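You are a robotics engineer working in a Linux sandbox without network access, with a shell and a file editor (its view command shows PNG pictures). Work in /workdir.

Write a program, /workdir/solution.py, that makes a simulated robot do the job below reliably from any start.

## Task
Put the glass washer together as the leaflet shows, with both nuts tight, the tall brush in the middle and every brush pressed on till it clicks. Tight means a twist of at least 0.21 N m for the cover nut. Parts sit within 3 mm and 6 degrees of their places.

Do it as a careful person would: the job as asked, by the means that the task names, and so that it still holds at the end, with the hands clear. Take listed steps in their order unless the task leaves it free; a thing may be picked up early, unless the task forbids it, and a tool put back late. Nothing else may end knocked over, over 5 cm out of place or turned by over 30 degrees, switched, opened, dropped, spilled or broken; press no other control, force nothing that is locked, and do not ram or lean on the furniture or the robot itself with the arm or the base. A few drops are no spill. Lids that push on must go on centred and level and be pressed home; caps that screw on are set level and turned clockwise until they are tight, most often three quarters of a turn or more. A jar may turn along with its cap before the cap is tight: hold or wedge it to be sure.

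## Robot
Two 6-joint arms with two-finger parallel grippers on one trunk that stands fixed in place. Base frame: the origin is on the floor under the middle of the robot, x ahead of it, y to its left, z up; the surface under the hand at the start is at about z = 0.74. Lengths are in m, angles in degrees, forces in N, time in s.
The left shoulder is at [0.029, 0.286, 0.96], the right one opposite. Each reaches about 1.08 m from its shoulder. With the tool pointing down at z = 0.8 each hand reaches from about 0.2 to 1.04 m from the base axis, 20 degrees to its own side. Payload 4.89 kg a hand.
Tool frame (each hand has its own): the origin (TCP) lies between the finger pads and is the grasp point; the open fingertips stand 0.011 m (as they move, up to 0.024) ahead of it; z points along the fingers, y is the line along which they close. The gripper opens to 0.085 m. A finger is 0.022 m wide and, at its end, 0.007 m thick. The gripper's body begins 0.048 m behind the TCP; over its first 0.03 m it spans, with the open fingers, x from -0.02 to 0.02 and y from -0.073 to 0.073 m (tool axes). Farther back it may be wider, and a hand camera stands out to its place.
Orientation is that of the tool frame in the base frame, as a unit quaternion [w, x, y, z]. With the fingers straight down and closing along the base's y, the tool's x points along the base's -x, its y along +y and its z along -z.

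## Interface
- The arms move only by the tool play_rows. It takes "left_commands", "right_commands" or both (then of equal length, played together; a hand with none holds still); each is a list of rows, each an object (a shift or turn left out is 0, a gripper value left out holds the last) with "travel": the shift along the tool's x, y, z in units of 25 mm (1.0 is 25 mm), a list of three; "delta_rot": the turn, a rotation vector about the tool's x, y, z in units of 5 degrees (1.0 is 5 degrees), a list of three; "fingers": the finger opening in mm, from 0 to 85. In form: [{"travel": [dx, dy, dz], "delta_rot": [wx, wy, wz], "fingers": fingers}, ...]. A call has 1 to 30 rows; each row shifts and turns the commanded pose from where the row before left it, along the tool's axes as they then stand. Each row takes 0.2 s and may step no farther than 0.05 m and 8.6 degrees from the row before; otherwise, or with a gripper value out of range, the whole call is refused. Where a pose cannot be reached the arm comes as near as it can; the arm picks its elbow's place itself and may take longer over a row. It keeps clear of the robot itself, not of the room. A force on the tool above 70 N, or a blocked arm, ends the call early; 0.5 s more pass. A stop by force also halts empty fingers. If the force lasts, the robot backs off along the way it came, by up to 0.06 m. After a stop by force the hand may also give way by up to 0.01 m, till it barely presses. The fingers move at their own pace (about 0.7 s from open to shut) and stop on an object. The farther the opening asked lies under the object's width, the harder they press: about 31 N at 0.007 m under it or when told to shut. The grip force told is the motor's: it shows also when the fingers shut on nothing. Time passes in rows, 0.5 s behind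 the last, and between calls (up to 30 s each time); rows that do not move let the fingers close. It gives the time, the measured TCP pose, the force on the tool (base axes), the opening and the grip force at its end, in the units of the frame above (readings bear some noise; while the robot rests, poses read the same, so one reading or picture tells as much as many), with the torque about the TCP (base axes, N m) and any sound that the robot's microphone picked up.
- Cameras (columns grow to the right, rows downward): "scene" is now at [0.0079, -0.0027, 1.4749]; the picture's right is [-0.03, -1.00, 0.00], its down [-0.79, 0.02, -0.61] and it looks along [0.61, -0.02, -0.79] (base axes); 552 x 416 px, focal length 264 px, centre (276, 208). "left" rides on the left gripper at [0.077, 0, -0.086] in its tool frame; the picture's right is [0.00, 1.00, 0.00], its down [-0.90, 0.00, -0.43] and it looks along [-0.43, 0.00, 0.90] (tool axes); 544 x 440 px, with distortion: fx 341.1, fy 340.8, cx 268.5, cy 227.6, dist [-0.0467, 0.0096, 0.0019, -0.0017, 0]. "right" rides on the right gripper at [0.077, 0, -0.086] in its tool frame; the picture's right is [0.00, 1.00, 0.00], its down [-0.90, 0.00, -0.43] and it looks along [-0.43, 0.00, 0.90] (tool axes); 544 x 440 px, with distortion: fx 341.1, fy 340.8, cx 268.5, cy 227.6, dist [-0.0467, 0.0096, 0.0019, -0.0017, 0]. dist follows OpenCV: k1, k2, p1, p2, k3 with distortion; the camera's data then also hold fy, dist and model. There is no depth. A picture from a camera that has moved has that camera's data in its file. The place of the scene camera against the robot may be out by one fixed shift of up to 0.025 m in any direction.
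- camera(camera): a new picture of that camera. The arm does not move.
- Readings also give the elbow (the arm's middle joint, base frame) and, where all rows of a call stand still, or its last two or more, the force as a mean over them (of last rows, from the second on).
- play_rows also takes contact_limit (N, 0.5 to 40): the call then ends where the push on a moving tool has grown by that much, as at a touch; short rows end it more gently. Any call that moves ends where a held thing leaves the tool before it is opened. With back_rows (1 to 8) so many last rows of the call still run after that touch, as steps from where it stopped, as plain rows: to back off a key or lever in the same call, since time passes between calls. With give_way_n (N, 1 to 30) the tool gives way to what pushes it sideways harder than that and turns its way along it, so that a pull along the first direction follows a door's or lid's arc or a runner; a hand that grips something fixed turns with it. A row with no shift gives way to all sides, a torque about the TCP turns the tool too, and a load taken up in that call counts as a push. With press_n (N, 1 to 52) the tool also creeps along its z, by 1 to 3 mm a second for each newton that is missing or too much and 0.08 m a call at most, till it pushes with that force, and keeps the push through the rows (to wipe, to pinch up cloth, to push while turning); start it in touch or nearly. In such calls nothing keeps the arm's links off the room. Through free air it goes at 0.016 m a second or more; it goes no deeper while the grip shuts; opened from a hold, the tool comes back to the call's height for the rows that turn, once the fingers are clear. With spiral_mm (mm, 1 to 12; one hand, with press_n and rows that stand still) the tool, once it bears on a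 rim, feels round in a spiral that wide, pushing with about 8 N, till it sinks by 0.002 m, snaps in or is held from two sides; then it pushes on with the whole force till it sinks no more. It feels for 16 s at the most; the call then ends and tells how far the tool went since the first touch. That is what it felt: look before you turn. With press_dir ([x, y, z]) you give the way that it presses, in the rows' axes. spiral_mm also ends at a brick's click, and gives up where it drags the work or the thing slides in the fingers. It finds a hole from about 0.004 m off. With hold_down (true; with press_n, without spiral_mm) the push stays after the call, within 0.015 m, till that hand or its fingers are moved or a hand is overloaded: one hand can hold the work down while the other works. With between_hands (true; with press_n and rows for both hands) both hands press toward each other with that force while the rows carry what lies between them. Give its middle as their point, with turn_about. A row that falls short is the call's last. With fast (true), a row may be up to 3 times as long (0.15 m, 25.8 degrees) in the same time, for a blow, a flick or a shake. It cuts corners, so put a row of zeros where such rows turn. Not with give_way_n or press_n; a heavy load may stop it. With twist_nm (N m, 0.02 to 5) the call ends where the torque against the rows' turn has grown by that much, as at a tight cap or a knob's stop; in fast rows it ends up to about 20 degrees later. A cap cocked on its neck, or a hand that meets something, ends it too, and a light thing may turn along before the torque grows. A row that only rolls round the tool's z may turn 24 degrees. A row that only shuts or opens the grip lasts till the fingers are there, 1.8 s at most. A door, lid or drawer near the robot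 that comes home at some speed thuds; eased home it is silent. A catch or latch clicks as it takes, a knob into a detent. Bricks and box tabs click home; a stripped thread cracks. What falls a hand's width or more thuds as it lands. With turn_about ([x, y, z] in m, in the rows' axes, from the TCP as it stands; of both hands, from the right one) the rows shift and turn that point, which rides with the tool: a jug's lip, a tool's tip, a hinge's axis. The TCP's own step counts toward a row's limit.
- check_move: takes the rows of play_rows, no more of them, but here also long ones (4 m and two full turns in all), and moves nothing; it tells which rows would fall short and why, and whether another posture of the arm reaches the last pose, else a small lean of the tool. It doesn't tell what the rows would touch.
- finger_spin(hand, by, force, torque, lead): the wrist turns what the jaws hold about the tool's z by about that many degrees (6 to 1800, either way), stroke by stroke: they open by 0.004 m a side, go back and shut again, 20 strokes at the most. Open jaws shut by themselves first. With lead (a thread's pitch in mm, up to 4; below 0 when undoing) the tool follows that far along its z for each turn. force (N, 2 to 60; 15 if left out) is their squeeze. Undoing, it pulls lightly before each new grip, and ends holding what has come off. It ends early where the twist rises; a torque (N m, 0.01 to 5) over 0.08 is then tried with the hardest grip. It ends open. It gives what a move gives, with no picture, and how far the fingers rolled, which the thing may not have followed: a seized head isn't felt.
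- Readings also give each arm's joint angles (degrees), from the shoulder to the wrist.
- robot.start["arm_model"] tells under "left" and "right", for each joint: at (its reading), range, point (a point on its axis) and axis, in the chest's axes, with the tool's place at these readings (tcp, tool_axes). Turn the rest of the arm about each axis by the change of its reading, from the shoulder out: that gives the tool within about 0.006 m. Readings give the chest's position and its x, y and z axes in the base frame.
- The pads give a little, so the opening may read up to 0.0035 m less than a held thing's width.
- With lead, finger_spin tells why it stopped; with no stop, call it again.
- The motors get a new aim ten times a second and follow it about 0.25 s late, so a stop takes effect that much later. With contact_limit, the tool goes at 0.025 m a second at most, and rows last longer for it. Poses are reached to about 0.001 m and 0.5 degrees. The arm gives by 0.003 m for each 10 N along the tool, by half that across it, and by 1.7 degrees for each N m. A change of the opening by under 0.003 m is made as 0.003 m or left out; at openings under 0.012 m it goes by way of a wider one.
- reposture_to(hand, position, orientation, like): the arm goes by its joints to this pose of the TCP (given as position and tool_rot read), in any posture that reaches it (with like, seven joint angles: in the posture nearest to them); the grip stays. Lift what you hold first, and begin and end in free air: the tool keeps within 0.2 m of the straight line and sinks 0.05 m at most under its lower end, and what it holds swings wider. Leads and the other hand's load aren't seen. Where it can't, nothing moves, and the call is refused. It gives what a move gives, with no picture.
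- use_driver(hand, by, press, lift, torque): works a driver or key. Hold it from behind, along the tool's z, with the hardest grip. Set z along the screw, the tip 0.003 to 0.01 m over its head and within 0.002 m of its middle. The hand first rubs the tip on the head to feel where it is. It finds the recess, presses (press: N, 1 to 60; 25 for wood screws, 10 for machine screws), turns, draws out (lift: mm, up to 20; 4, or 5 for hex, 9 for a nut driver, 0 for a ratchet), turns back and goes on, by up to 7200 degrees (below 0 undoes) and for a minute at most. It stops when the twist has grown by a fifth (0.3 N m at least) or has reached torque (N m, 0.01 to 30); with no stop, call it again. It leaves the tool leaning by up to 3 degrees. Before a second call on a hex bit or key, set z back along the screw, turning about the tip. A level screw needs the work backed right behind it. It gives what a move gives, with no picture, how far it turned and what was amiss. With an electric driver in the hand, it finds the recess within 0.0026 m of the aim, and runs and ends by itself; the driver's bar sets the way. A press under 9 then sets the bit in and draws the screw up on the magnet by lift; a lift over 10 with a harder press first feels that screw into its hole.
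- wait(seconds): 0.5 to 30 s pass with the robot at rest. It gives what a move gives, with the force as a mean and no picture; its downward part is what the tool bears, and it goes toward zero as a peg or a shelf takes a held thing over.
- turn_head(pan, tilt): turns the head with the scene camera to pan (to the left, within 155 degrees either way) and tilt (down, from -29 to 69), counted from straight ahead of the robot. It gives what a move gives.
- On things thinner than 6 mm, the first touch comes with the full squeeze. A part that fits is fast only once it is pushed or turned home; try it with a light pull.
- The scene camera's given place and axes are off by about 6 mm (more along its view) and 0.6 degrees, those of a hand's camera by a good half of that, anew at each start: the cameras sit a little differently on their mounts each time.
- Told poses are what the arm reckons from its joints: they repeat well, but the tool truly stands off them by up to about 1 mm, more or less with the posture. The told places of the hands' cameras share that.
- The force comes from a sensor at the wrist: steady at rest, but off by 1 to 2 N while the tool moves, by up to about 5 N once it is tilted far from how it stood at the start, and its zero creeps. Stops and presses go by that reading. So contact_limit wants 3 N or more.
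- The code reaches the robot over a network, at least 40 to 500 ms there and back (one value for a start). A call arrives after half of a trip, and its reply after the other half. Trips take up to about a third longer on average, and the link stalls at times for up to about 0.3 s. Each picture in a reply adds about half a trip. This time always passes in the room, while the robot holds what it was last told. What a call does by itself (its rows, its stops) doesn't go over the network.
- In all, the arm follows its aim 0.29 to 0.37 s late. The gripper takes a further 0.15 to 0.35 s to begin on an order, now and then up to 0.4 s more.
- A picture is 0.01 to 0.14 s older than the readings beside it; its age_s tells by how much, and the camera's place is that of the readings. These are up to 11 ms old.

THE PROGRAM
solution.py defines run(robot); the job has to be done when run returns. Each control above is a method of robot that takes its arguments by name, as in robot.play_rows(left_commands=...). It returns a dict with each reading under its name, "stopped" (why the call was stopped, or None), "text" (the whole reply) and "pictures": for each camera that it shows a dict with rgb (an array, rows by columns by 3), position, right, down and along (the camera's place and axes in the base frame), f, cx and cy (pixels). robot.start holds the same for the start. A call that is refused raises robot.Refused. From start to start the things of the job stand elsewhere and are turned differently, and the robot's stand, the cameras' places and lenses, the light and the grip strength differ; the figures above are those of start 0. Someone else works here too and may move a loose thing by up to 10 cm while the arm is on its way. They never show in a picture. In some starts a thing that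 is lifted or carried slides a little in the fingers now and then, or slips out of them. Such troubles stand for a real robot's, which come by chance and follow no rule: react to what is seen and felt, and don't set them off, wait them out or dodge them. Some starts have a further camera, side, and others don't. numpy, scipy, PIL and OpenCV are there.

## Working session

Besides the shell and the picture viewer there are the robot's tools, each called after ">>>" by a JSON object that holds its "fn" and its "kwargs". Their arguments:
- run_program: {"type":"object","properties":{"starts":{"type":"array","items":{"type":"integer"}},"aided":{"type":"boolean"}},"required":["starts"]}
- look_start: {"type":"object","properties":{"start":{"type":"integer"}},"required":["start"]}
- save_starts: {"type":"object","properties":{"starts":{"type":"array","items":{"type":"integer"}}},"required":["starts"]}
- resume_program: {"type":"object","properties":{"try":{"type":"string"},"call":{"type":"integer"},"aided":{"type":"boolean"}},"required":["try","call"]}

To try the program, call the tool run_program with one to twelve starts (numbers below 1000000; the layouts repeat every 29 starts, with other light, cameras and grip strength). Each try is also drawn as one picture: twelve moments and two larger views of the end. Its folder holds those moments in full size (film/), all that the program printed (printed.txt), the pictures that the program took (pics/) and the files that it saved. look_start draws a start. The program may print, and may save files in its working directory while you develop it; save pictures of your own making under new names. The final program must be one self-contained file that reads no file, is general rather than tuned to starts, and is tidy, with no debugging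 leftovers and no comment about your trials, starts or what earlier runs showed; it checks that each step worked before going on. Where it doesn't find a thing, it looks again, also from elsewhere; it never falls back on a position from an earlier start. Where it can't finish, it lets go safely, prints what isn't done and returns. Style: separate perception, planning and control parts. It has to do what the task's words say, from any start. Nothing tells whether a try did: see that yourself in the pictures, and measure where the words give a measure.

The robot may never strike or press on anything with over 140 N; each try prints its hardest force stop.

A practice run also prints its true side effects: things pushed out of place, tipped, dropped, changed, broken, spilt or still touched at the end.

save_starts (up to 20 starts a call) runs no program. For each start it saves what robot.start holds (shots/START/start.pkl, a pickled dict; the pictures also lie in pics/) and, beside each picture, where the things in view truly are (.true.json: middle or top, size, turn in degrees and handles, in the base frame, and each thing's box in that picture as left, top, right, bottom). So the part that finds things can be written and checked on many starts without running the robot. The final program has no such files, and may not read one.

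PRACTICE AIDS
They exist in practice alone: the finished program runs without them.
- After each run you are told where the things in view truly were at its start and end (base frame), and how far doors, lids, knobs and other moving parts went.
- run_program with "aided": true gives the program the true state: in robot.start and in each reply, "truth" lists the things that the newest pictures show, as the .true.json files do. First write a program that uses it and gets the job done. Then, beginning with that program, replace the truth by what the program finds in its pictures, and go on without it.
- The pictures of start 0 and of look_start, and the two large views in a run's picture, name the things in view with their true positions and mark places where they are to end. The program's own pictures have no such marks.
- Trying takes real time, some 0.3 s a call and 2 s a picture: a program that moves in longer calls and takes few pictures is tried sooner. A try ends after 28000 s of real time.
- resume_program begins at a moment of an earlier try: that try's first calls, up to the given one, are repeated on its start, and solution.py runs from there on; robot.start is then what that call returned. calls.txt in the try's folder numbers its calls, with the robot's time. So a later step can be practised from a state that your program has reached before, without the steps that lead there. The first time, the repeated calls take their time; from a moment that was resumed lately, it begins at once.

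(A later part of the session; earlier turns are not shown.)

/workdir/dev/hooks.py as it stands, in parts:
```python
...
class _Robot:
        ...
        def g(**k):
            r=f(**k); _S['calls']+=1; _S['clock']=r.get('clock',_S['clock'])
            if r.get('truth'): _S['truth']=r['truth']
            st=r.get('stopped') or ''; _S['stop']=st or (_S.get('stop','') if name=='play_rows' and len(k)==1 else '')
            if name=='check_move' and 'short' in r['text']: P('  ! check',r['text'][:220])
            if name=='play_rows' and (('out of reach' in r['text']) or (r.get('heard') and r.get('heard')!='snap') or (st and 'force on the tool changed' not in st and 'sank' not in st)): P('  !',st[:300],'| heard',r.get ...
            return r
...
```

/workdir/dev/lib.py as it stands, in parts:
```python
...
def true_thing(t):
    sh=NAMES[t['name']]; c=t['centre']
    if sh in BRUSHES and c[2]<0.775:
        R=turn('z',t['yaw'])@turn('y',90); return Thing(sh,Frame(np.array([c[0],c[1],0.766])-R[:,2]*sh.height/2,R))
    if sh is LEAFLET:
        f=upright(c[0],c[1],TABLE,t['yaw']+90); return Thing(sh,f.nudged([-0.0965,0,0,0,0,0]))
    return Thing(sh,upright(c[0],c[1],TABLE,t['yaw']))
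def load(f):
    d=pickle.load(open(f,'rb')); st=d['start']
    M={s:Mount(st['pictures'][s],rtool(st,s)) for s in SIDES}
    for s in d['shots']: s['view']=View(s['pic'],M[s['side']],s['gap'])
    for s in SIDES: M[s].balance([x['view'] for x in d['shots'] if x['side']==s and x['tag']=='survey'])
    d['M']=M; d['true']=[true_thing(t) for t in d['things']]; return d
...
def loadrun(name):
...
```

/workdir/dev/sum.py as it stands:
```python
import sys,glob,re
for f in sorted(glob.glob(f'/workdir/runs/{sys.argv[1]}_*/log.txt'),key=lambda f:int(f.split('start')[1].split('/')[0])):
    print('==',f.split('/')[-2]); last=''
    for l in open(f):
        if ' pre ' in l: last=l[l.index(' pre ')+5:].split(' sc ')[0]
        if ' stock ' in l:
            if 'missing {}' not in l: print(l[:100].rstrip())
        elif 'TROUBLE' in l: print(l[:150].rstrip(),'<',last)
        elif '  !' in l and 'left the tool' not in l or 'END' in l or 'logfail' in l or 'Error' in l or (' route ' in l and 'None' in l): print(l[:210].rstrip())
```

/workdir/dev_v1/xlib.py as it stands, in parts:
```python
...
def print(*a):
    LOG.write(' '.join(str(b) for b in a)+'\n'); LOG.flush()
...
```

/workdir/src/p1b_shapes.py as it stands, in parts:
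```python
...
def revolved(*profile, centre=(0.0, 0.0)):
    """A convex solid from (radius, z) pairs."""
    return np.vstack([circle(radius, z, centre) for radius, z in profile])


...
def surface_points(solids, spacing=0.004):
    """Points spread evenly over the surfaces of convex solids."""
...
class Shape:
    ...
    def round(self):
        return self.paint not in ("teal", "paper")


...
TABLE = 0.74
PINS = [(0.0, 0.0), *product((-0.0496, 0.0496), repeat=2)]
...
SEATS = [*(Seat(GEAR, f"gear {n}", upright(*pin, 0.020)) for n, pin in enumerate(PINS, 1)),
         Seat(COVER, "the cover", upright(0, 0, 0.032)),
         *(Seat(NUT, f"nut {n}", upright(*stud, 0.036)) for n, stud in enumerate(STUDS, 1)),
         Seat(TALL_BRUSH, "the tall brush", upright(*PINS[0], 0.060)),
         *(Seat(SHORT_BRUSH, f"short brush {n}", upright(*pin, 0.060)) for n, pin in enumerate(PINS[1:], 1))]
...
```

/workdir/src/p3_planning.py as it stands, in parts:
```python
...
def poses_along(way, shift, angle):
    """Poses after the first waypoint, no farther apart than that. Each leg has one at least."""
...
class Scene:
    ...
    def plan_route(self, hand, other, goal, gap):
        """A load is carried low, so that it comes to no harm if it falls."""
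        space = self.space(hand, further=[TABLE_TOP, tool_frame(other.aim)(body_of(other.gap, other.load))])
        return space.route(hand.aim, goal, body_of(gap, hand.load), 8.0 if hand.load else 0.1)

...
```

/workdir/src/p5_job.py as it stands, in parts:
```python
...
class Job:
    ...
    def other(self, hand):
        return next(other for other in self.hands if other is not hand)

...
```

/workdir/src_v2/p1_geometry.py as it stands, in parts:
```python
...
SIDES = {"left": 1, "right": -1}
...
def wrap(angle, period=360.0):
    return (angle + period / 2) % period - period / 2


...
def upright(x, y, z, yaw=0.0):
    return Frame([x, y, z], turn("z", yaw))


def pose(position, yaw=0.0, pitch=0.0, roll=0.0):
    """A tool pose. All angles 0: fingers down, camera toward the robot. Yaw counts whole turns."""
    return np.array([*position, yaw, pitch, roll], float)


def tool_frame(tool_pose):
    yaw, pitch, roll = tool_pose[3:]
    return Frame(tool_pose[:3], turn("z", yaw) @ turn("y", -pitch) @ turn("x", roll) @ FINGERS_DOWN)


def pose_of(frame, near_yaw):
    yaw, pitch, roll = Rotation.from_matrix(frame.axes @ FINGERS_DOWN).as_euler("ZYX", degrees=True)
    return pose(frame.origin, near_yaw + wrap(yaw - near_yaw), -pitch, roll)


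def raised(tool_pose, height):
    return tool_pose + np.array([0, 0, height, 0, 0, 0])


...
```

View /tmp/s.png

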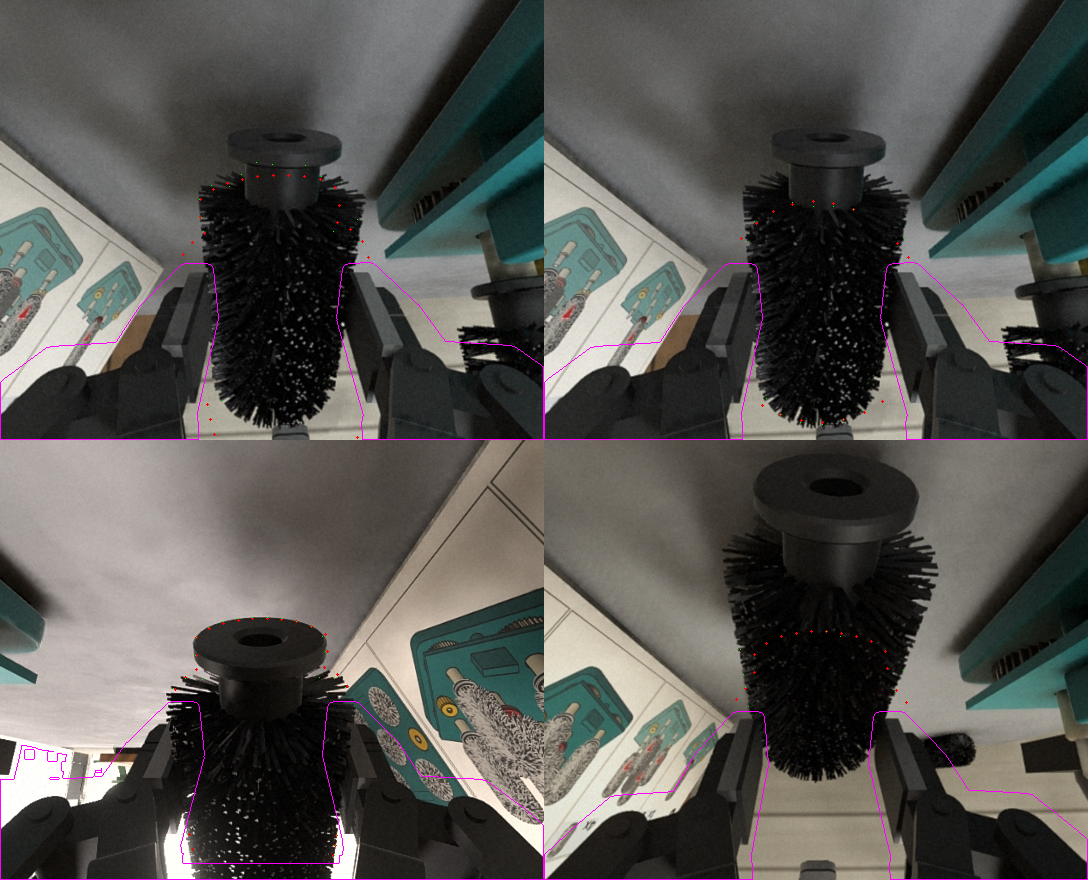

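>>> {"fn": "run_program", "kwargs": {"starts": [58,59,62,63,65,66,84,60,64,68,69,70], "aided": true}}

```text
start 58: the program ran to its end; ended at 1267 s after 554 calls; force stops 0; side effects: none; picture: runs/020_start58/film.png
truly, at the start (base frame, m): glass washer base middle [0.571, -0.046, 0.767], turned -113.0 degrees; brush gear middle [0.606, 0.212, 0.769], turned 31.0 degrees; brush gear middle [0.42, 0.182, 0.769], turned 33.0 degrees; brush gear middle [0.603, -0.405, 0.769], turned 18.0 degrees; brush gear middle [0.436, -0.252, 0.769], turned 178.0 degrees; brush gear middle [0.551, -0.252, 0.769], turned -56.0 degrees; gear cover middle [0.475, 0.398, 0.753], turned 172.0 degrees; tall brush middle [0.459, -0.461, 0.766], turned 164.0 degrees; short brush middle [0.786, -0.424, 0.766], turned -38.0 degrees; short brush middle [0.676, -0.269, 0.766], turned 37.0 degrees; short brush middle [0.672, 0.369, 0.766], turned 2.0 degrees; short brush middle [0.702, 0.51, 0.766], turned 52.0 degrees; cover nut middle [0.375, 0.092, 0.749], turned 6.0 degrees; cover nut middle [0.772, -0.213, 0.749], turned 178.0 degrees
truly, at the end (base frame, m): glass washer base middle [0.571, -0.045, 0.767], turned -113.0 degrees; brush gear middle [0.571, -0.045, 0.789], turned 31.0 degrees; brush gear middle [0.544, 0.019, 0.789], turned -10.0 degrees; brush gear middle [0.598, -0.111, 0.789], turned -28.0 degrees; brush gear middle [0.635, -0.019, 0.789], turned 178.0 degrees; brush gear middle [0.506, -0.072, 0.789], turned -56.0 degrees; gear cover middle [0.571, -0.046, 0.785], turned -113.0 degrees; tall brush middle [0.571, -0.045, 0.878], turned -79.0 degrees; short brush middle [0.506, -0.072, 0.858], turned -91.0 degrees; short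 brush middle [0.635, -0.019, 0.858], turned -96.0 degrees; short brush middle [0.598, -0.111, 0.858], turned 45.0 degrees; short brush middle [0.544, 0.019, 0.858], turned 47.0 degrees; cover nut middle [0.542, -0.115, 0.785], turned -22.0 degrees; cover nut middle [0.6, 0.024, 0.785], turned 158.0 degrees

start 59: the program ran to its end; ended at 1466 s after 589 calls; force stops 0; side effects: none; picture: runs/020_start59/film.png
truly, at the start (base frame, m): glass washer base middle [0.389, -0.126, 0.767], turned 95.0 degrees; brush gear middle [0.372, 0.077, 0.769], turned 159.0 degrees; brush gear middle [0.355, 0.276, 0.769], turned 52.0 degrees; brush gear middle [0.793, -0.282, 0.769], turned 143.0 degrees; brush gear middle [0.461, -0.331, 0.769], turned 176.0 degrees; brush gear middle [0.718, -0.435, 0.769], turned 23.0 degrees; gear cover middle [0.595, 0.129, 0.753], turned 87.0 degrees; tall brush middle [0.511, -0.54, 0.766], turned 47.0 degrees; short brush middle [0.591, -0.388, 0.766], turned -46.0 degrees; short brush middle [0.586, -0.269, 0.766], turned 13.0 degrees; short brush middle [0.63, 0.347, 0.766], turned 150.0 degrees; short brush middle [0.391, 0.409, 0.766], turned -61.0 degrees; cover nut middle [0.593, -0.072, 0.749], turned 107.0 degrees; cover nut middle [0.527, -0.061, 0.749], turned 77.0 degrees; leaflet middle [0.865, 0.042, 0.873], turned -97.0 degrees
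truly, at the end (base frame, m): glass washer base middle [0.388, -0.127, 0.767], turned 95.0 degrees; brush gear middle [0.335, -0.081, 0.789], turned 37.0 degrees; brush gear middle [0.343, -0.181, 0.789], turned 172.0 degrees; brush gear middle [0.442, -0.172, 0.789], turned 161.0 degrees; gear cover middle [0.388, -0.127, 0.785], turned 94.0 degrees; tall brush middle [0.389, -0.127, 0.878], turned -99.0 degrees; short brush middle [0.442, -0.172, 0.858], turned -105.0 degrees; short brush middle [0.335, -0.081, 0.858], turned -106.0 degrees; short brush middle [0.434, -0.074, 0.858], turned 109.0 degrees; short brush middle [0.343, -0.181, 0.858], turned 120.0 degrees; cover nut middle [0.382, -0.052, 0.785], turned 83.0 degrees; cover nut middle [0.394, -0.202, 0.785], turned 46.0 degrees

start 62: the program ran to its end; ended at 1055 s after 441 calls; force stops 0; side effects: none; picture: runs/020_start62/film.png
truly, at the start (base frame, m): glass washer base middle [0.47, -0.068, 0.767], turned -86.0 degrees; brush gear middle [0.637, -0.054, 0.769], turned 6.0 degrees; brush gear middle [0.4, 0.346, 0.769], turned 153.0 degrees; brush gear middle [0.734, -0.391, 0.769], turned 163.0 degrees; brush gear middle [0.31, -0.186, 0.769], turned -162.0 degrees; gear cover middle [0.554, 0.156, 0.753], turned -8.0 degrees; tall brush middle [0.518, -0.468, 0.766], turned 49.0 degrees; short brush middle [0.371, -0.475, 0.766], turned 64.0 degrees; short brush middle [0.405, -0.33, 0.766], turned 11.0 degrees; short brush middle [0.6, 0.327, 0.798], turned -71.0 degrees; short brush middle [0.5, 0.35, 0.798], turned -109.0 degrees; cover nut middle [0.543, -0.211, 0.749], turned -50.0 degrees; cover nut middle [0.593, -0.323, 0.749], turned 43.0 degrees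; leaflet middle [0.812, -0.041, 0.873], turned -88.0 degrees
truly, at the end (base frame, m): glass washer base middle [0.47, -0.068, 0.767], turned -87.0 degrees; brush gear middle [0.522, -0.115, 0.789], turned -8.0 degrees; brush gear middle [0.47, -0.068, 0.789], turned 163.0 degrees; brush gear middle [0.418, -0.021, 0.789], turned -178.0 degrees; brush gear middle [0.423, -0.12, 0.789], turned 21.0 degrees; gear cover middle [0.47, -0.069, 0.785], turned -87.0 degrees; tall brush middle [0.47, -0.068, 0.878], turned -90.0 degrees; short brush middle [0.522, -0.115, 0.858], turned -106.0 degrees; short brush middle [0.418, -0.021, 0.858], turned -104.0 degrees; short brush middle [0.516, -0.016, 0.858], turned -41.0 degrees; short brush middle [0.423, -0.12, 0.858], turned -79.0 degrees; cover nut middle [0.465, 0.007, 0.785], turned -40.0 degrees; cover nut middle [0.474, -0.143, 0.785], turned 16.0 degrees

start 63: the program ran to its end; ended at 1503 s after 637 calls; force stops 0; side effects: none; picture: runs/020_start63/film.png
truly, at the start (base frame, m): glass washer base middle [0.56, -0.098, 0.767], turned -89.0 degrees; brush gear middle [0.398, -0.014, 0.769], turned 115.0 degrees; brush gear middle [0.464, 0.172, 0.769], turned 172.0 degrees; brush gear middle [0.904, -0.396, 0.769], turned 112.0 degrees; brush gear middle [0.715, -0.411, 0.769], turned -38.0 degrees; gear cover middle [0.67, 0.125, 0.753], turned -87.0 degrees; tall brush middle [0.496, -0.629, 0.766], turned -53.0 degrees; short brush middle [0.549, -0.459, 0.766], turned 139.0 degrees; short brush middle [0.76, -0.125, 0.766], turned -41.0 degrees; short brush middle [0.697, 0.314, 0.766], turned 51.0 degrees; short brush middle [0.458, 0.353, 0.766], turned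 -33.0 degrees; cover nut middle [0.785, -0.262, 0.749], turned 154.0 degrees; cover nut middle [0.774, -0.029, 0.749], turned -17.0 degrees; leaflet middle [0.943, -0.039, 0.873], turned -88.0 degrees
truly, at the end (base frame, m): glass washer base middle [0.559, -0.097, 0.767], turned -89.0 degrees; brush gear middle [0.607, -0.046, 0.789], turned 127.0 degrees; brush gear middle [0.558, -0.097, 0.789], turned 172.0 degrees; brush gear middle [0.609, -0.145, 0.789], turned 90.0 degrees; brush gear middle [0.51, -0.147, 0.789], turned -45.0 degrees; brush gear middle [0.508, -0.048, 0.789], turned -48.0 degrees; gear cover middle [0.558, -0.098, 0.785], turned -88.0 degrees; tall brush middle [0.558, -0.097, 0.878], turned -90.0 degrees; short brush middle [0.51, -0.147, 0.858], turned -68.0 degrees; short brush middle [0.508, -0.048, 0.858], turned -104.0 degrees; short brush middle [0.609, -0.145, 0.858], turned 75.0 degrees; short brush middle [0.607, -0.046, 0.858], turned 105.0 degrees; cover nut middle [0.561, -0.172, 0.785], turned 117.0 degrees; cover nut middle [0.557, -0.022, 0.785], turned -52.0 degrees

start 65: the program ran to its end; ended at 1191 s after 483 calls; force stops 0; side effects: none; picture: runs/020_start65/film.png
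truly, at the start (base frame, m): glass washer base middle [0.527, 0.032, 0.767], turned 102.0 degrees; brush gear middle [0.487, 0.469, 0.769], turned -69.0 degrees; brush gear middle [0.51, 0.268, 0.769], turned 180.0 degrees; brush gear middle [0.726, -0.153, 0.769], turned -175.0 degrees; brush gear middle [0.646, -0.477, 0.769], turned 174.0 degrees; brush gear middle [0.429, -0.266, 0.769], turned -111.0 degrees; gear cover middle [0.678, 0.276, 0.753], turned -93.0 degrees; tall brush middle [0.684, -0.359, 0.766], turned 9.0 degrees; short brush middle [0.572, -0.26, 0.766], turned 85.0 degrees; short brush middle [0.764, -0.25, 0.766], turned -141.0 degrees; short brush middle [0.645, 0.464, 0.766], turned -114.0 degrees; short brush middle [0.4, 0.269, 0.766], turned 140.0 degrees; cover nut middle [0.773, 0.038, 0.749], turned 79.0 degrees; cover nut middle [0.783, -0.029, 0.749], turned -1.0 degrees
truly, at the end (base frame, m): glass washer base middle [0.526, 0.032, 0.767], turned 101.0 degrees; brush gear middle [0.468, 0.071, 0.789], turned -68.0 degrees; brush gear middle [0.584, -0.007, 0.789], turned 170.0 degrees; brush gear middle [0.488, -0.025, 0.789], turned -81.0 degrees; gear cover middle [0.526, 0.034, 0.785], turned -79.0 degrees; tall brush middle [0.527, 0.033, 0.878], turned -85.0 degrees; short brush middle [0.488, -0.025, 0.858], turned -59.0 degrees; short brush middle [0.565, 0.091, 0.858], turned -66.0 degrees; short brush middle [0.584, -0.007, 0.858], turned 75.0 degrees; short brush middle [0.468, 0.071, 0.858], turned 90.0 degrees; cover nut middle [0.541, -0.041, 0.785], turned 62.0 degrees; cover nut middle [0.511, 0.106, 0.785], turned -26.0 degrees

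start 66: the program ran to its end; ended at 1272 s after 732 calls; force stops 0; side effects: none; picture: runs/020_start66/film.png
truly, at the start (base frame, m): glass washer base middle [0.666, 0.042, 0.767], turned 10.0 degrees; brush gear middle [0.443, 0.209, 0.769], turned -104.0 degrees; brush gear middle [0.852, -0.222, 0.769], turned -100.0 degrees; brush gear middle [0.498, 0.048, 0.769], turned 100.0 degrees; gear cover middle [0.679, 0.274, 0.753], turned -87.0 degrees; tall brush middle [0.669, -0.361, 0.766], turned 172.0 degrees; short brush middle [0.585, -0.219, 0.766], turned -154.0 degrees; short brush middle [0.602, 0.441, 0.766], turned 81.0 degrees; short brush middle [0.456, 0.338, 0.766], turned 114.0 degrees; cover nut middle [0.471, -0.064, 0.749], turned 176.0 degrees; cover nut middle [0.751, -0.176, 0.749], turned -135.0 degrees; leaflet middle [0.905, 0.169, 0.873], turned -88.0 degrees
truly, at the end (base frame, m): glass washer base middle [0.666, 0.042, 0.767], turned 10.0 degrees; brush gear middle [0.609, 0.083, 0.789], turned -119.0 degrees; brush gear middle [0.723, 0.001, 0.789], turned 177.0 degrees; brush gear middle [0.706, 0.099, 0.789], turned -69.0 degrees; brush gear middle [0.666, 0.042, 0.789], turned 100.0 degrees; brush gear middle [0.625, -0.016, 0.789], turned 44.0 degrees; gear cover middle [0.666, 0.042, 0.785], turned 9.0 degrees; tall brush middle [0.669, -0.361, 0.766], turned 172.0 degrees; short brush middle [0.585, -0.219, 0.766], turned -154.0 degrees; short brush middle [0.602, 0.441, 0.766], turned 81.0 degrees; short brush middle [0.456, 0.338, 0.766], turned 114.0 degrees; cover nut middle [0.592, 0.029, 0.785], turned 92.0 degrees; cover nut middle [0.74, 0.054, 0.793], turned 165.0 degrees
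Gave up because no nut is to be seen within reach. Not done: nut 2, the tall brush, short brush 1, short brush 2, short brush 3, short brush 4.

start 84: the program ran to its end; ended at 1278 s after 483 calls; force stops 0; side effects: none; picture: runs/020_start84/film.png
truly, at the start (base frame, m): glass washer base middle [0.534, -0.007, 0.767], turned -13.0 degrees; brush gear middle [0.534, 0.286, 0.769], turned 96.0 degrees; brush gear middle [0.527, 0.418, 0.769], turned -169.0 degrees; brush gear middle [0.818, -0.082, 0.769], turned -36.0 degrees; brush gear middle [0.562, -0.283, 0.769], turned 169.0 degrees; brush gear middle [0.568, -0.446, 0.769], turned 125.0 degrees; gear cover middle [0.766, 0.206, 0.753], turned -85.0 degrees; tall brush middle [0.692, -0.186, 0.766], turned 61.0 degrees; short brush middle [0.703, -0.433, 0.766], turned -151.0 degrees; short brush middle [0.857, -0.25, 0.766], turned 160.0 degrees; short brush middle [0.844, 0.401, 0.766], turned -92.0 degrees; short brush middle [0.699, 0.413, 0.766], turned -141.0 degrees; cover nut middle [0.851, 0.009, 0.749], turned 131.0 degrees; cover nut middle [0.769, 0.056, 0.749], turned -56.0 degrees
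truly, at the end (base frame, m): glass washer base middle [0.533, -0.007, 0.767], turned -13.0 degrees; brush gear middle [0.474, -0.044, 0.789], turned 111.0 degrees; brush gear middle [0.57, -0.067, 0.789], turned 139.0 degrees; brush gear middle [0.533, -0.007, 0.789], turned 124.0 degrees; gear cover middle [0.533, -0.006, 0.785], turned -14.0 degrees; tall brush middle [0.533, -0.007, 0.878], turned -90.0 degrees; short brush middle [0.474, -0.044, 0.858], turned -90.0 degrees; short brush middle [0.57, -0.067, 0.858], turned -119.0 degrees; short brush middle [0.496, 0.053, 0.858], turned 60.0 degrees; short brush middle [0.592, 0.03, 0.858], turned 90.0 degrees; cover nut middle [0.46, 0.01, 0.785], turned 167.0 degrees

start 60: the program ran to its end; ended at 1492 s after 726 calls; force stops 0; side effects: none; picture: runs/020_start60/film.png
truly, at the start (base frame, m): glass washer base middle [0.571, -0.005, 0.767], turned -91.0 degrees; brush gear middle [0.404, 0.09, 0.769], turned 117.0 degrees; brush gear middle [0.462, 0.226, 0.769], turned 114.0 degrees; brush gear middle [0.724, 0.062, 0.769], turned -168.0 degrees; brush gear middle [0.414, -0.147, 0.769], turned 8.0 degrees; brush gear middle [0.528, -0.283, 0.769], turned -135.0 degrees; gear cover middle [0.664, 0.229, 0.753], turned -81.0 degrees; tall brush middle [0.657, -0.466, 0.766], turned 78.0 degrees; short brush middle [0.482, -0.407, 0.766], turned 44.0 degrees; short brush middle [0.683, -0.197, 0.766], turned 162.0 degrees; short brush middle [0.805, 0.407, 0.766], turned -139.0 degrees; short brush middle [0.609, 0.416, 0.766], turned -102.0 degrees; cover nut middle [0.742, -0.298, 0.749], turned 55.0 degrees; cover nut middle [0.75, -0.12, 0.749], turned -180.0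 degrees; leaflet middle [0.903, 0.091, 0.873], turned -90.0 degrees
truly, at the end (base frame, m): glass washer base middle [0.564, -0.018, 0.767], turned -98.0 degrees; brush gear middle [0.522, 0.038, 0.789], turned 76.0 degrees; brush gear middle [0.62, 0.024, 0.789], turned 128.0 degrees; brush gear middle [0.564, -0.018, 0.789], turned -174.0 degrees; brush gear middle [0.508, -0.06, 0.789], turned 23.0 degrees; brush gear middle [0.606, -0.075, 0.789], turned -166.0 degrees; gear cover middle [0.563, -0.019, 0.785], turned -98.0 degrees; tall brush middle [0.564, -0.018, 0.878], turned -91.0 degrees; short brush middle [0.508, -0.06, 0.858], turned 94.0 degrees; short brush middle [0.62, 0.024, 0.858], turned 127.0 degrees; short brush middle [0.522, 0.038, 0.858], turned 81.0 degrees; short brush middle [0.606, -0.075, 0.858], turned 60.0 degrees; cover nut middle [0.553, -0.092, 0.785], turned 34.0 degrees; cover nut middle [0.574, 0.056, 0.785], turned 159.0 degrees

start 64: the program ran to its end; ended at 1089 s after 482 calls; force stops 0; side effects: none; picture: runs/020_start64/film.png
truly, at the start (base frame, m): glass washer base middle [0.46, 0.05, 0.767], turned -90.0 degrees; brush gear middle [0.405, -0.118, 0.769], turned 67.0 degrees; brush gear middle [0.563, 0.428, 0.769], turned -101.0 degrees; brush gear middle [0.694, -0.263, 0.769], turned -1.0 degrees; brush gear middle [0.328, -0.242, 0.769], turned 67.0 degrees; brush gear middle [0.367, -0.399, 0.769], turned 113.0 degrees; gear cover middle [0.579, 0.26, 0.753], turned 175.0 degrees; tall brush middle [0.62, -0.37, 0.766], turned 15.0 degrees; short brush middle [0.445, -0.243, 0.766], turned 121.0 degrees; short brush middle [0.562, -0.177, 0.766], turned 166.0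 degrees; short brush middle [0.732, 0.404, 0.766], turned 89.0 degrees; short brush middle [0.456, 0.466, 0.766], turned -77.0 degrees; cover nut middle [0.595, -0.075, 0.749], turned 95.0 degrees; cover nut middle [0.639, 0.031, 0.749], turned 85.0 degrees; leaflet middle [0.819, 0.017, 0.873], turned -86.0 degrees
truly, at the end (base frame, m): glass washer base middle [0.46, 0.05, 0.767], turned -90.0 degrees; brush gear middle [0.509, 0.099, 0.789], turned 82.0 degrees; brush gear middle [0.509, 0.0, 0.789], turned -116.0 degrees; brush gear middle [0.41, 0.001, 0.789], turned 8.0 degrees; brush gear middle [0.46, 0.05, 0.789], turned 113.0 degrees; gear cover middle [0.46, 0.049, 0.785], turned 90.0 degrees; tall brush middle [0.46, 0.05, 0.878], turned -99.0 degrees; short brush middle [0.41, 0.001, 0.858], turned -75.0 degrees; short brush middle [0.509, 0.0, 0.858], turned -105.0 degrees; short brush middle [0.41, 0.1, 0.858], turned 74.0 degrees; short brush middle [0.509, 0.099, 0.858], turned 105.0 degrees; cover nut middle [0.46, -0.025, 0.785], turned 63.0 degrees

start 68: the program ran to its end; ended at 1220 s after 469 calls; force stops 0; side effects: none; picture: runs/020_start68/film.png
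truly, at the start (base frame, m): glass washer base middle [0.447, -0.075, 0.767], turned -97.0 degrees; brush gear middle [0.377, 0.113, 0.769], turned 14.0 degrees; brush gear middle [0.662, -0.255, 0.769], turned 166.0 degrees; brush gear middle [0.46, -0.587, 0.769], turned -178.0 degrees; gear cover middle [0.533, 0.196, 0.753], turned -91.0 degrees; tall brush middle [0.649, -0.422, 0.766], turned -31.0 degrees; short brush middle [0.418, -0.471, 0.766], turned 84.0 degrees; short brush middle [0.422, -0.244, 0.766], turned 20.0 degrees; short brush middle [0.64, 0.4, 0.766], turned -118.0 degrees; short brush middle [0.43, 0.407, 0.766], turned 168.0 degrees; cover nut middle [0.588, -0.044, 0.749], turned -90.0 degrees; cover nut middle [0.673, 0.008, 0.749], turned 22.0 degrees; leaflet middle [0.824, 0.029, 0.873], turned -84.0 degrees
truly, at the end (base frame, m): glass washer base middle [0.446, -0.075, 0.767], turned -97.0 degrees; brush gear middle [0.489, -0.13, 0.789], turned -4.0 degrees; brush gear middle [0.501, -0.032, 0.789], turned -179.0 degrees; brush gear middle [0.446, -0.075, 0.789], turned -178.0 degrees; brush gear middle [0.391, -0.119, 0.789], turned -138.0 degrees; gear cover middle [0.446, -0.075, 0.785], turned -96.0 degrees; tall brush middle [0.446, -0.075, 0.878], turned -90.0 degrees; short brush middle [0.391, -0.119, 0.858], turned -75.0 degrees; short brush middle [0.501, -0.032, 0.858], turned -75.0 degrees; short brush middle [0.402, -0.02, 0.858], turned 59.0 degrees; short brush middle [0.489, -0.13, 0.858], turned 60.0 degrees; cover nut middle [0.437, -0.149, 0.785], turned -111.0 degrees

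start 69: the program ran to its end; ended at 1189 s after 530 calls; force stops 0; side effects: none; picture: runs/020_start69/film.png
truly, at the start (base frame, m): glass washer base middle [0.515, -0.014, 0.767], turned -156.0 degrees; brush gear middle [0.309, 0.131, 0.769], turned 138.0 degrees; brush gear middle [0.331, 0.257, 0.769], turned 28.0 degrees; brush gear middle [0.309, -0.065, 0.769], turned -83.0 degrees; brush gear middle [0.421, -0.256, 0.769], turned 85.0 degrees; brush gear middle [0.323, -0.277, 0.769], turned 2.0 degrees; gear cover middle [0.582, 0.221, 0.753], turned -88.0 degrees; tall brush middle [0.538, -0.495, 0.766], turned -78.0 degrees; short brush middle [0.376, -0.491, 0.766], turned -70.0 degrees; short brush middle [0.447, -0.356, 0.766], turned -170.0 degrees; short brush middle [0.774, 0.345, 0.766], turned 65.0 degrees; short brush middle [0.527, 0.414, 0.766], turned 75.0 degrees; cover nut middle [0.561, -0.341, 0.749], turned -106.0 degrees; cover nut middle [0.633, -0.337, 0.749], turned -61.0 degrees; leaflet middle [0.817, -0.027, 0.873], turned -97.0 degrees
truly, at the end (base frame, m): glass washer base middle [0.514, -0.013, 0.767], turned -156.0 degrees; brush gear middle [0.515, -0.014, 0.789], turned 138.0 degrees; brush gear middle [0.449, 0.012, 0.789], turned 28.0 degrees; brush gear middle [0.489, -0.079, 0.789], turned -37.0 degrees; brush gear middle [0.54, 0.051, 0.789], turned 130.0 degrees; brush gear middle [0.579, -0.039, 0.789], turned 2.0 degrees; gear cover middle [0.514, -0.014, 0.785], turned 24.0 degrees; tall brush middle [0.515, -0.014, 0.878], turned -174.0 degrees; short brush middle [0.449, 0.012, 0.858], turned -90.0 degrees; short brush middle [0.579, -0.039, 0.858], turned -91.0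 degrees; short brush middle [0.54, 0.051, 0.858], turned 136.0 degrees; short brush middle [0.489, -0.079, 0.858], turned 136.0 degrees; cover nut middle [0.446, -0.044, 0.785], turned -171.0 degrees; cover nut middle [0.583, 0.017, 0.785], turned -127.0 degrees

start 70: the program ran to its end; ended at 1254 s after 497 calls; force stops 0; side effects: none; picture: runs/020_start70/film.png
truly, at the start (base frame, m): glass washer base middle [0.538, -0.161, 0.767], turned 7.0 degrees; brush gear middle [0.747, -0.286, 0.769], turned -25.0 degrees; brush gear middle [0.563, -0.472, 0.769], turned 175.0 degrees; gear cover middle [0.479, 0.062, 0.753], turned -88.0 degrees; tall brush middle [0.551, -0.556, 0.766], turned 132.0 degrees; short brush middle [0.42, -0.554, 0.766], turned 160.0 degrees; short brush middle [0.492, -0.388, 0.766], turned 174.0 degrees; short brush middle [0.639, 0.215, 0.766], turned 79.0 degrees; short brush middle [0.379, 0.274, 0.766], turned -137.0 degrees; cover nut middle [0.641, 0.019, 0.749], turned 130.0 degrees; cover nut middle [0.596, -0.332, 0.749], turned -14.0 degrees; leaflet middle [0.821, 0.001, 0.873], turned -98.0 degrees
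truly, at the end (base frame, m): glass washer base middle [0.538, -0.161, 0.767], turned 7.0 degrees; brush gear middle [0.483, -0.117, 0.789], turned -93.0 degrees; brush gear middle [0.593, -0.204, 0.789], turned 164.0 degrees; brush gear middle [0.495, -0.216, 0.789], turned -25.0 degrees; brush gear middle [0.581, -0.106, 0.789], turned 175.0 degrees; brush gear middle [0.538, -0.161, 0.789], turned -123.0 degrees; gear cover middle [0.539, -0.16, 0.785], turned 7.0 degrees; tall brush middle [0.538, -0.161, 0.878], turned -91.0 degrees; short brush middle [0.483, -0.117, 0.858], turned -105.0 degrees; short brush middle [0.495, -0.216, 0.858], turned -59.0 degrees; short brush middle [0.581, -0.106, 0.858], turned 120.0 degrees; short brush middle [0.593, -0.204, 0.858], turned 75.0 degrees; cover nut middle [0.612, -0.152, 0.785], turned 51.0 degrees; cover nut middle [0.463, -0.17, 0.785], turned -99.0 degrees
```

```bash
cd /workdir; python dev/sum.py 020 | sed 's/did not get there: stopped in//; s/the commanded pose.*</ </; s/TROUBLE the //' | grep -v END | cut -c1-150; echo; grep -c " spiral " runs/020_*/log.txt | tr '\n' ' ' | sed 's/runs\/020_start//g; s/\/log.txt//g'; echo;  grep -v " route " runs/020_start66/log.txt | grep -A16 "done . nut 1" | cut -c1-140
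```

```text
== 020_start58
[144 c86 p22] gear is not where it was seen < L gear [0.42, 0.182, 0.769] moved [0. 0.]
[849 c330 p62] right hand  row 15 (right hand): the held thing left the tool;  < R tall brush [0.459, -0.462, 0.766] moved [ 0.6 -0.4]
== 020_start59
[1238 c450 p68] left hand  row 22 (left hand): the held thing left the tool;  < L short brush [0.63, 0.348, 0.766] moved [ 0.5 -0.4]
[1340 c506 p79] right hand  row 22 (right hand): the held thing left the tool;  < L short brush [0.583, 0.106, 0.766] moved [-0.6 -0.1]
== 020_start60
[163 c96 p24] base is not where it was < L gear [0.404, 0.09, 0.769] moved [ 0.5 -0.6]
[258 c163 p39] right hand  row 5 (right hand): the held thing left the tool;  < R gear [0.528, -0.282, 0.769] moved [ 0.7 -0.1]
[987 c425 p80] short brush has swung round between the pads < R short brush [0.482, -0.406, 0.766] moved [ 0.2 -0. ]
[1136 c514 p95] short brush has swung round between the pads < R short brush [0.682, -0.196, 0.766] moved [-0.4 -0.2]
[1363 c644 p114] short brush does not sit in the fingers as it should < L short brush [0.805, 0.407, 0.766] moved [-0.3 -0.7]
== 020_start62
== 020_start63
[250 c134 p32] gear does not sit in the fingers as it should < R gear [0.903, -0.395, 0.769] moved [-0.   0.5]
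[259 c139 p32] right hand  row 1 (right hand): the held thing left the tool;  < R gear [0.903, -0.395, 0.769] moved [-0.   0.5]
[426 c250 p66] stock missing {'gear': 1} l(0.85,-0.05)0.98/0.8 w(0.56,-0.10)0.92/6.1 c(0.67,0.12)0.9
[481 c279 p71] TROUBLE no gear is to be seen within reach < L gear [0.397, -0.014, 0.769] moved [-0.7 -0.3]
== 020_start64
== 020_start65
== 020_start66
[648 c269 p53] TROUBLE nut 2 is not in its place < R nut [0.753, -0.176, 0.748] moved [-0.8  1.3]
[794 c380 p87] stock missing {'nut': 1} l(0.81,0.17)1.00/0.8 w(0.67,0.04)0.97/1.2 t(0.67,-0.36)0.93/
[798 c383 p88] TROUBLE no nut is to be seen within reach < R nut [0.753, -0.176, 0.748] moved [-0.8  1.3]
[953 c494 p122] stock missing {'nut': 1} l(0.81,0.17)1.00/0.8 w(0.67,0.04)0.91/1.7 s(0.60,0.44)0.91/
[957 c497 p123] TROUBLE no nut is to be seen within reach < R nut [0.753, -0.176, 0.748] moved [-0.8  1.3]
[1104 c608 p157] stock missing {'nut': 1} l(0.81,0.17)1.00/0.8 w(0.67,0.04)0.98/1.2 s(0.59,-0.22)0.9
[1109 c611 p158] TROUBLE no nut is to be seen within reach < R nut [0.753, -0.176, 0.748] moved [-0.8  1.3]
[1255 c722 p192] stock missing {'nut': 1} l(0.81,0.17)1.00/0.8 w(0.67,0.04)0.98/1.2 t(0.67,-0.36)0.9
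[1260 c725 p193] TROUBLE no nut is to be seen within reach < R nut [0.753, -0.176, 0.748] moved [-0.8  1.3]
== 020_start68
== 020_start69
[781 c306 p55] tall brush is not where it was seen < R tall brush [0.535, -0.497, 0.766] moved [-2.7 -1.8]
== 020_start70
== 020_start84

58:0 59:0 60:0 62:0 63:1 64:0 65:0 66:0 68:0 69:0 70:1 84:0 
[596 c238 p46] done R nut 1
[601 c241 p47] pre R nut [0.753, -0.176, 0.748] moved [-0.8  1.3] sc 1.00/1.00 ang [0. 0. 0.] op 46 TRUE d=[-1.7  0.1  0.5] tilt 0
[608 c246 p48] gripped R [-0.7 -0.4 26.6] ax [ -0.1  -0.3 -57.3] sc 1.00/0.50 gap 27.8 TRUE d=[-2.7  0.2  0.5] tilt 1
[617 c250 p49] held R [-0.6 -0.4 26.4] ax [ -0.1  -0.3 -57.3] d [ 0.1 -0.1 -0.2] sc 1.00/0.50 gap 27.8 TRUE d=[-1.1  1.8 -0. ] tilt 1 at [0.
[617 c250 p49] base R [0.5 1.2] -0.27 sc 0.71/0.09
[621 c253 p49] touch R [-0.1 -0.6  8. ] [0.1 0.1 0.3] F [-1.2  1.   0.4]  the force on the tool changed by as much
[628 c258 p50] washer R [-0.2  0.3] 0.03 sc 0.97/0.48
[628 c258 p50] part R [ 8.2 -1.8] sc 0.90/1.00
[632 c261 p51] washer R [ 0.  -0.2] 0.03 sc 0.99/0.48
[632 c261 p51] part R [6.4 5.1] sc 1.00/1.00
[637 c264 p52] washer R [-0.   0.1] -0.03 sc 0.97/0.48
[637 c264 p52] part R [ 8.2 -1.8] sc 0.90/1.00
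[648 c269 p53] washer L [ 0.1 -0.3] 0.05 sc 0.98/0.46
[648 c269 p53] part L [ 7.8 -2. ] sc 1.00/1.00
[648 c269 p53] TROUBLE nut 2 is not in its place
[794 c380 p87] stock missing {'nut': 1} l(0.81,0.17)1.00/0.8 w(0.67,0.04)0.97/1.2 t(0.67,-0.36)0.93/2.1 s(0.60,0.44)0.91/2.2 s(0.59,-0.22)0.
[798 c383 p88] washer R [-1.7 -0.9] -0.07 sc 0.95/0.50
```

```bash
cd /workdir && grep -v " route " runs/020_start60/log.txt | sed -n '5,22p' | cut -c1-150; python - <<'E'
import pickle
d=pickle.load(open('/workdir/runs/020_start60/data.pkl','rb'))
B=[(k,t['centre'][:2],t['yaw']) for k,s in enumerate(d['shots']) for t in (s['truth'] or []) if t['name']=='glass washer base']
print([B[0]]+[b for a,b in zip(B,B[1:]) if a[1:]!=b[1:]])
d=pickle.load(open('/workdir/runs/020_start63/data.pkl','rb'))
for k in (33,40,66,70,72,80,82): print(k,[(t['centre'],t['tilt']) for t in d['shots'][k]['truth'] if t['name']=='brush gear' and t['centre'][2]!=0.789])
E
grep -v " route " runs/020_start63/log.txt | grep -A16 "p30\] pre" | cut -c1-230;  grep -A3 "no gear is" runs/020_start63/log.txt | cut -c1-250; grep -B4 -A3 "spiral" runs/020_start{63,70}/log.txt | cut -c10-140
```

```text
[118 c65 p18] pre L gear [0.724, 0.062, 0.769] moved [-0.  -1.2] sc 1.00/1.00 ang [0. 0. 0.] op 40 TRUE d=[ 0.1 -0.2  0. ] tilt 0
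[124 c70 p19] gripped L [ 0.7  0.5 36.9] ax [  0.1  -0.1 -57.3] sc 0.89/0.64 gap 17.5 TRUE d=[0.3 0.2 0. ] tilt 0
[129 c74 p20] held L [ 0.5  0.5 36.3] ax [  0.1  -0.1 -57.3] d [-0.2 -0.  -0.6] sc 0.96/0.64 gap 17.5 TRUE d=[ 0.8 -0.1 -0.3] tilt 0 at [0.57, -0.01, 
[129 c74 p20] base L [ 0. -0.] -0.02 sc 0.94/0.69
[134 c78 p20] touch L [-0.1 -0.5 -0. ] [-0.3  0.1  0.1] F [-0.5 -0.2  0.9]  the force on the tool changed by as much
[140 c83 p21] washer L [ 0.3 -0.2] -0.05 sc 0.98/1.00
[140 c83 p21] part L [ 0.1 -0.6] sc 1.00/1.00
[140 c83 p21] done L gear 1
[144 c86 p22] pre L gear [0.404, 0.09, 0.769] moved [ 0.5 -0.6] sc 0.96/1.00 ang [0. 0. 0.] op 40 TRUE d=[0.  0.2 0. ] tilt 0
[150 c91 p23] gripped L [ 0.2  0.5 37.6] ax [  0.2  -0.1 -57.3] sc 0.89/0.64 gap 17.5 TRUE d=[0.2 0.2 0. ] tilt 0
[163 c96 p24] held L [-0.2  2.1 40.5] ax [  0.2  -0.1 -57.3] d [-0.4  1.6  3. ] sc 0.66/0.64 gap 18.3 TRUE d=[  2.8  -0.  -18.4] tilt 23 at [0.62, -0.
[163 c96 p24] base L [ -6.7 -12.3] -6.99 sc 0.95/0.47
[163 c96 p24] TROUBLE the base is not where it was
[203 c129 p32] stock missing {} l(0.81,0.09)0.98/1.0 c(0.66,0.23)0.98/3.8 w(0.56,-0.02)0.98/3.7 t(0.66,-0.47)0.96/2.0 s(0.48,-0.41)0.94/2.1 s(0.80,0.4
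[217 c132 p33] washer R [ 0.2 -0.2] -0.16 sc 0.99/1.00
[221 c135 p34] pre R gear [0.414, -0.146, 0.769] moved [0.7 0.2] sc 0.95/0.96 ang [0. 0. 0.] op 40 TRUE d=[-0.2 -1.1  0. ] tilt 0
[227 c140 p35] gripped R [-0.6  0.9 37.4] ax [  0.   -0.  -57.3] sc 0.89/0.64 gap 17.5 TRUE d=[-0.1 -1.   0. ] tilt 0
[232 c144 p36] held R [ 0.2  0.6 37.8] ax [  0.   -0.  -57.3] d [ 0.8 -0.3  0.4] sc 0.90/0.64 gap 17.5 TRUE d=[ 0.6 -0.4  0.5] tilt 0 at [0.51, -0.06,
[(0, [0.571, -0.005], -91.0), (24, [0.564, -0.018], -98.0), (25, [0.564, -0.019], -98.0), (74, [0.564, -0.018], -98.0)]
33 [([0.398, -0.014, 0.769], 0)]
40 [([0.398, -0.014, 0.769], 0), ([0.54, 0.072, 0.758], 121)]
66 [([0.398, -0.014, 0.769], 0), ([0.54, 0.072, 0.758], 121)]
70 [([0.61, -0.046, 0.827], 9), ([0.696, 0.114, 0.772], 6)]
72 [([0.696, 0.114, 0.772], 6)]
80 [([0.696, 0.114, 0.772], 6)]
82 [([0.696, 0.114, 0.772], 6)]
[236 c125 p30] pre R gear [0.903, -0.395, 0.769] moved [-0.   0.5] sc 0.93/1.00 ang [0. 0. 0.] op 40 TRUE d=[ 1.  -0.6  0. ] tilt 0
[242 c130 p31] gripped R [-0.1  0.6 37.4] ax [  0.1  -0.1 -57.3] sc 0.93/0.63 gap 17.7 TRUE d=[ 1.1 -0.5  0. ] tilt 0
[250 c134 p32] held R [11.2  4.  25.2] ax [  0.1  -0.1 -57.3] d [ 11.3   3.4 -12.1] sc 0.38/0.66 gap 10.8 TRUE d=[ 28.9   3.2 -36.1] tilt 68 at [0.61, -0.05, 0.83, 14.94, -0.02, -0.17]
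[250 c134 p32] TROUBLE the gear does not sit in the fingers as it should
[259 c139 p32]   ! stopped in row 1 (right hand): the held thing left the tool; the commanded pose is now the measured one | heard None  ['right_commands']
[259 c139 p32] TROUBLE the right hand did not get there: stopped in row 1 (right hand): the held thing left the tool; the commanded pose is now the measured one
[426 c250 p66] stock missing {'gear': 1} l(0.85,-0.05)0.98/0.8 w(0.56,-0.10)0.92/6.1 c(0.67,0.12)0.90/5.6 s(0.70,0.31)0.94/3.7 s(0.76,-0.13)0.95/1.8 s(0.55,-0.46)0.91/2.9 t(0.50,-0.63)0.91/2.3 s(0.46,0.35)0.86/3.6 g(0.40,-0.01)0.9
[431 c253 p67] washer L [-0.6 -0.3] -0.28 sc 0.99/0.96
[435 c256 p68] pre L gear [0.397, -0.014, 0.769] moved [-0.7 -0.3] sc 0.93/1.00 ang [0. 0. 0.] op 40 TRUE d=[1.2 0.2 0. ] tilt 0
[441 c261 p69] gripped L [ 0.4 -0.6 36. ] ax [  0.1   0.1 -57.3] sc 1.00/0.63 gap 17.7 TRUE d=[1.8 0.5 0. ] tilt 0
[453 c265 p70] held L [ 5.3 -0.9 35.9] ax [  0.1   0.1 -57.3] d [ 4.9 -0.2 -0.1] sc 0.90/0.68 gap 17.7 TRUE d=[7.2 2.9 0.4] tilt 9 at [0.61, -0.05, 0.83, 14.94, -0.04, 0.13]
[453 c265 p70] base L [-1.4 -0.7] 0.11 sc 1.00/0.29
[458 c268 p70] touch L [-1.8 -0.9  9.4] [ 0.3  0.2 -0.3] F [-1.9 -2.7 -1.2]  the force on the tool changed by as much
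[461 c270 p70] push L [-1.8 -0.8  9.3] [ 0.3  0.  -0.5] F [-4.2 -3.4  2.4]  
[472 c272 p70] spiral L [-6.  -1.3 -0. ] [-0.4  2.3  0.8] F [-0.6 -0.8  1.6]  it sank and bears again, or is held from
[473 c273 p70] touch L [-5.8 -1.4 -0. ] [-0.3  2.3  0.8] F [-0.9 -0.5  2.4]  the force on the tool changed by as much
[481 c279 p71] washer L [-0.1  0.6] 0.29 sc 0.98/0.83
[481 c279 p71] TROUBLE no gear is to be seen within reach
[520 c308 p79] stock missing {} l(0.85,-0.05)0.98/0.8 w(0.56,-0.10)0.96/3.5 c(0.79,0.18)0.89/2.6 s(0.70,0.31)0.94/2.3 s(0.76,-0.13)0.92/2.1 s(0.55,-0.46)0.88/2.1 s(0.46,0.35)0.89/1.8 t(0.50,-0.63)0.91/1.2 g(0.70,0.11)1.00/2.4 n(0.77,-0.03)0.96/2.7 n(
[534 c311 p80] washer R [-0.1  0. ] 0.01 sc 0.98/0.92
[545 c316 p81] pre L gear [0.696, 0.113, 0.769] moved [-0.5 -0. ] sc 1.00/0.60 ang [15.  0.  0.] op 40 TRUE d=[-0.4  0.7  3. ] tilt 6
start63/log.txt-[453 c265 p70] held L [ 5.3 -0.9 35.9] ax [  0.1   0.1 -57.3] d [ 4.9 -0.2 -0.1] sc 0.90/0.68 gap 17.7 TRUE d=[7.2 
start63/log.txt-[453 c265 p70] base L [-1.4 -0.7] 0.11 sc 1.00/0.29
start63/log.txt-[458 c268 p70] touch L [-1.8 -0.9  9.4] [ 0.3  0.2 -0.3] F [-1.9 -2.7 -1.2]  the force on the tool changed by as mu
start63/log.txt-[461 c270 p70] push L [-1.8 -0.8  9.3] [ 0.3  0.  -0.5] F [-4.2 -3.4  2.4]  
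start63/log.txt:[472 c272 p70] spiral L [-6.  -1.3 -0. ] [-0.4  2.3  0.8] F [-0.6 -0.8  1.6]  it sank and bears again, or is held f
start63/log.txt-[473 c273 p70] touch L [-5.8 -1.4 -0. ] [-0.3  2.3  0.8] F [-0.9 -0.5  2.4]  the force on the tool changed by as mu
start63/log.txt-[481 c279 p71] washer L [-0.1  0.6] 0.29 sc 0.98/0.83
start63/log.txt-[481 c279 p71] part L [ 0.2 -0.3] sc 0.95/1.00

start70/log.txt-[591 c253 p49] held L [-0.2 -1.9 27.9] ax [  0.   -0.1 -57.3] d [-0.9  0.1  1.2] sc 1.00/0.50 gap 28.0 TRUE d=[1.8 
start70/log.txt-[591 c253 p49] base L [-0.5  1.1] -0.11 sc 0.56/0.10
start70/log.txt-[596 c257 p49] touch L [-0.4 -0.2 14.4] [-0.  -0.   0.2] F [-0.6 -0.1  0.1]  the force on the tool changed by as mu
start70/log.txt-[599 c259 p49] push L [-0.5 -0.3 14. ] [-0.  -0.  -0.1] F [-2.7 -0.5  3.4]  
start70/log.txt:[603 c260 p49] spiral L [-1.6  0.3  6.8] [-0.1  0.2  0.3] F [-0.6 -0.2  0. ]  it sank and bears again, or is held f
start70/log.txt-[604 c261 p49] touch L [-1.6  0.3  6.8] [-0.   0.1  0.1] F [0.2 0.1 0.3]  the force on the tool changed by as much
start70/log.txt-[610 c266 p50] washer L [-0.3  0.3] 0.05 sc 0.82/0.48
start70/log.txt-[610 c266 p50] part L [ 7.7 -2.7] sc 1.00/1.00
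```

```bash
cd /workdir && cat > /tmp/a.py <<'E'
exec(open('/workdir/dev/lib.py').read())
class R: pass
for run,pg,ph,nf in (('020_start60',23,24,1),('020_start63',31,32,3),('019_start21',31,32,3)):
    d=loadrun(run); r=R(); r.start=pickle.load(open('shots/0/start.pkl','rb')); j=Job(r); S=j.scene
    v0,v1=d['V'][pg],d['V'][ph]; h=[h for h in j.hands if h.side==v0.side][0]; o=j.other(h); o.aim=pose([0.4,0.62*SIDES[o.side],1.1])
    b=[t for t in v0.truth+d['V'][pg-2].truth if t['name']=='glass washer base'][0]; y=b['yaw']; yb=d['base'][h.side].yaw
    B=upright(*b['centre'][:2],TABLE,yb+wrap(y-yb,90)); S.base={s:B for s in SIDES}
    G=[t['centre'] for t in d['V'][pg-2].truth if t['name']=='brush gear' and t['centre'][2]==0.789]
    S.filled=[s for s in SEATS[:5] if any(np.linalg.norm(B(s.frame.origin)[:2]-g[:2])<0.01 for g in G)]
    seen={}
    for v in d['V'][:pg+1]:
        for t in v.truth:
            if t['name'] not in('glass washer base','brush gear'): seen[(t['name'],round(t['centre'][0],2),round(t['centre'][1],2))]=t
    S.loose=[true_thing(t) for t in seen.values()]
    h.load=v1.load; h.aim=raised(pose_of(v0.tool,0),0.025); goal=pose_of(v1.tool,0)
    w=S.plan_route(h,o,goal,0.018); P=poses_along([h.aim,*w],0.003,5)
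    pins=B(surface_points([revolved((0.004,0.02),(0.004,0.041),centre=p) for p in PINS],0.001)); T=cKDTree(pins)
    print(run,len(S.filled),[p.round(3)[:3].tolist() for p in w],'nearest pin mm',min(T.query(tool_frame(p)(h.load.points))[0].min() for p in P)*1000)
E
python /tmp/a.py
```

```text
020_start60 1 [[0.404, 0.09, 0.828], [0.771, 0.206, 0.832], [0.621, -0.054, 0.835], [0.621, -0.054, 0.835]] nearest pin mm 15.533846496125925
020_start63 3 [[0.903, -0.395, 0.802], [0.757, -0.307, 0.814], [0.607, -0.047, 0.834], [0.607, -0.047, 0.834]] nearest pin mm 11.802890850795713
019_start21 3 [[0.547, -0.094, 0.803], [0.437, 0.093, 0.835], [0.437, 0.093, 0.835]] nearest pin mm 10.599769200172583
```

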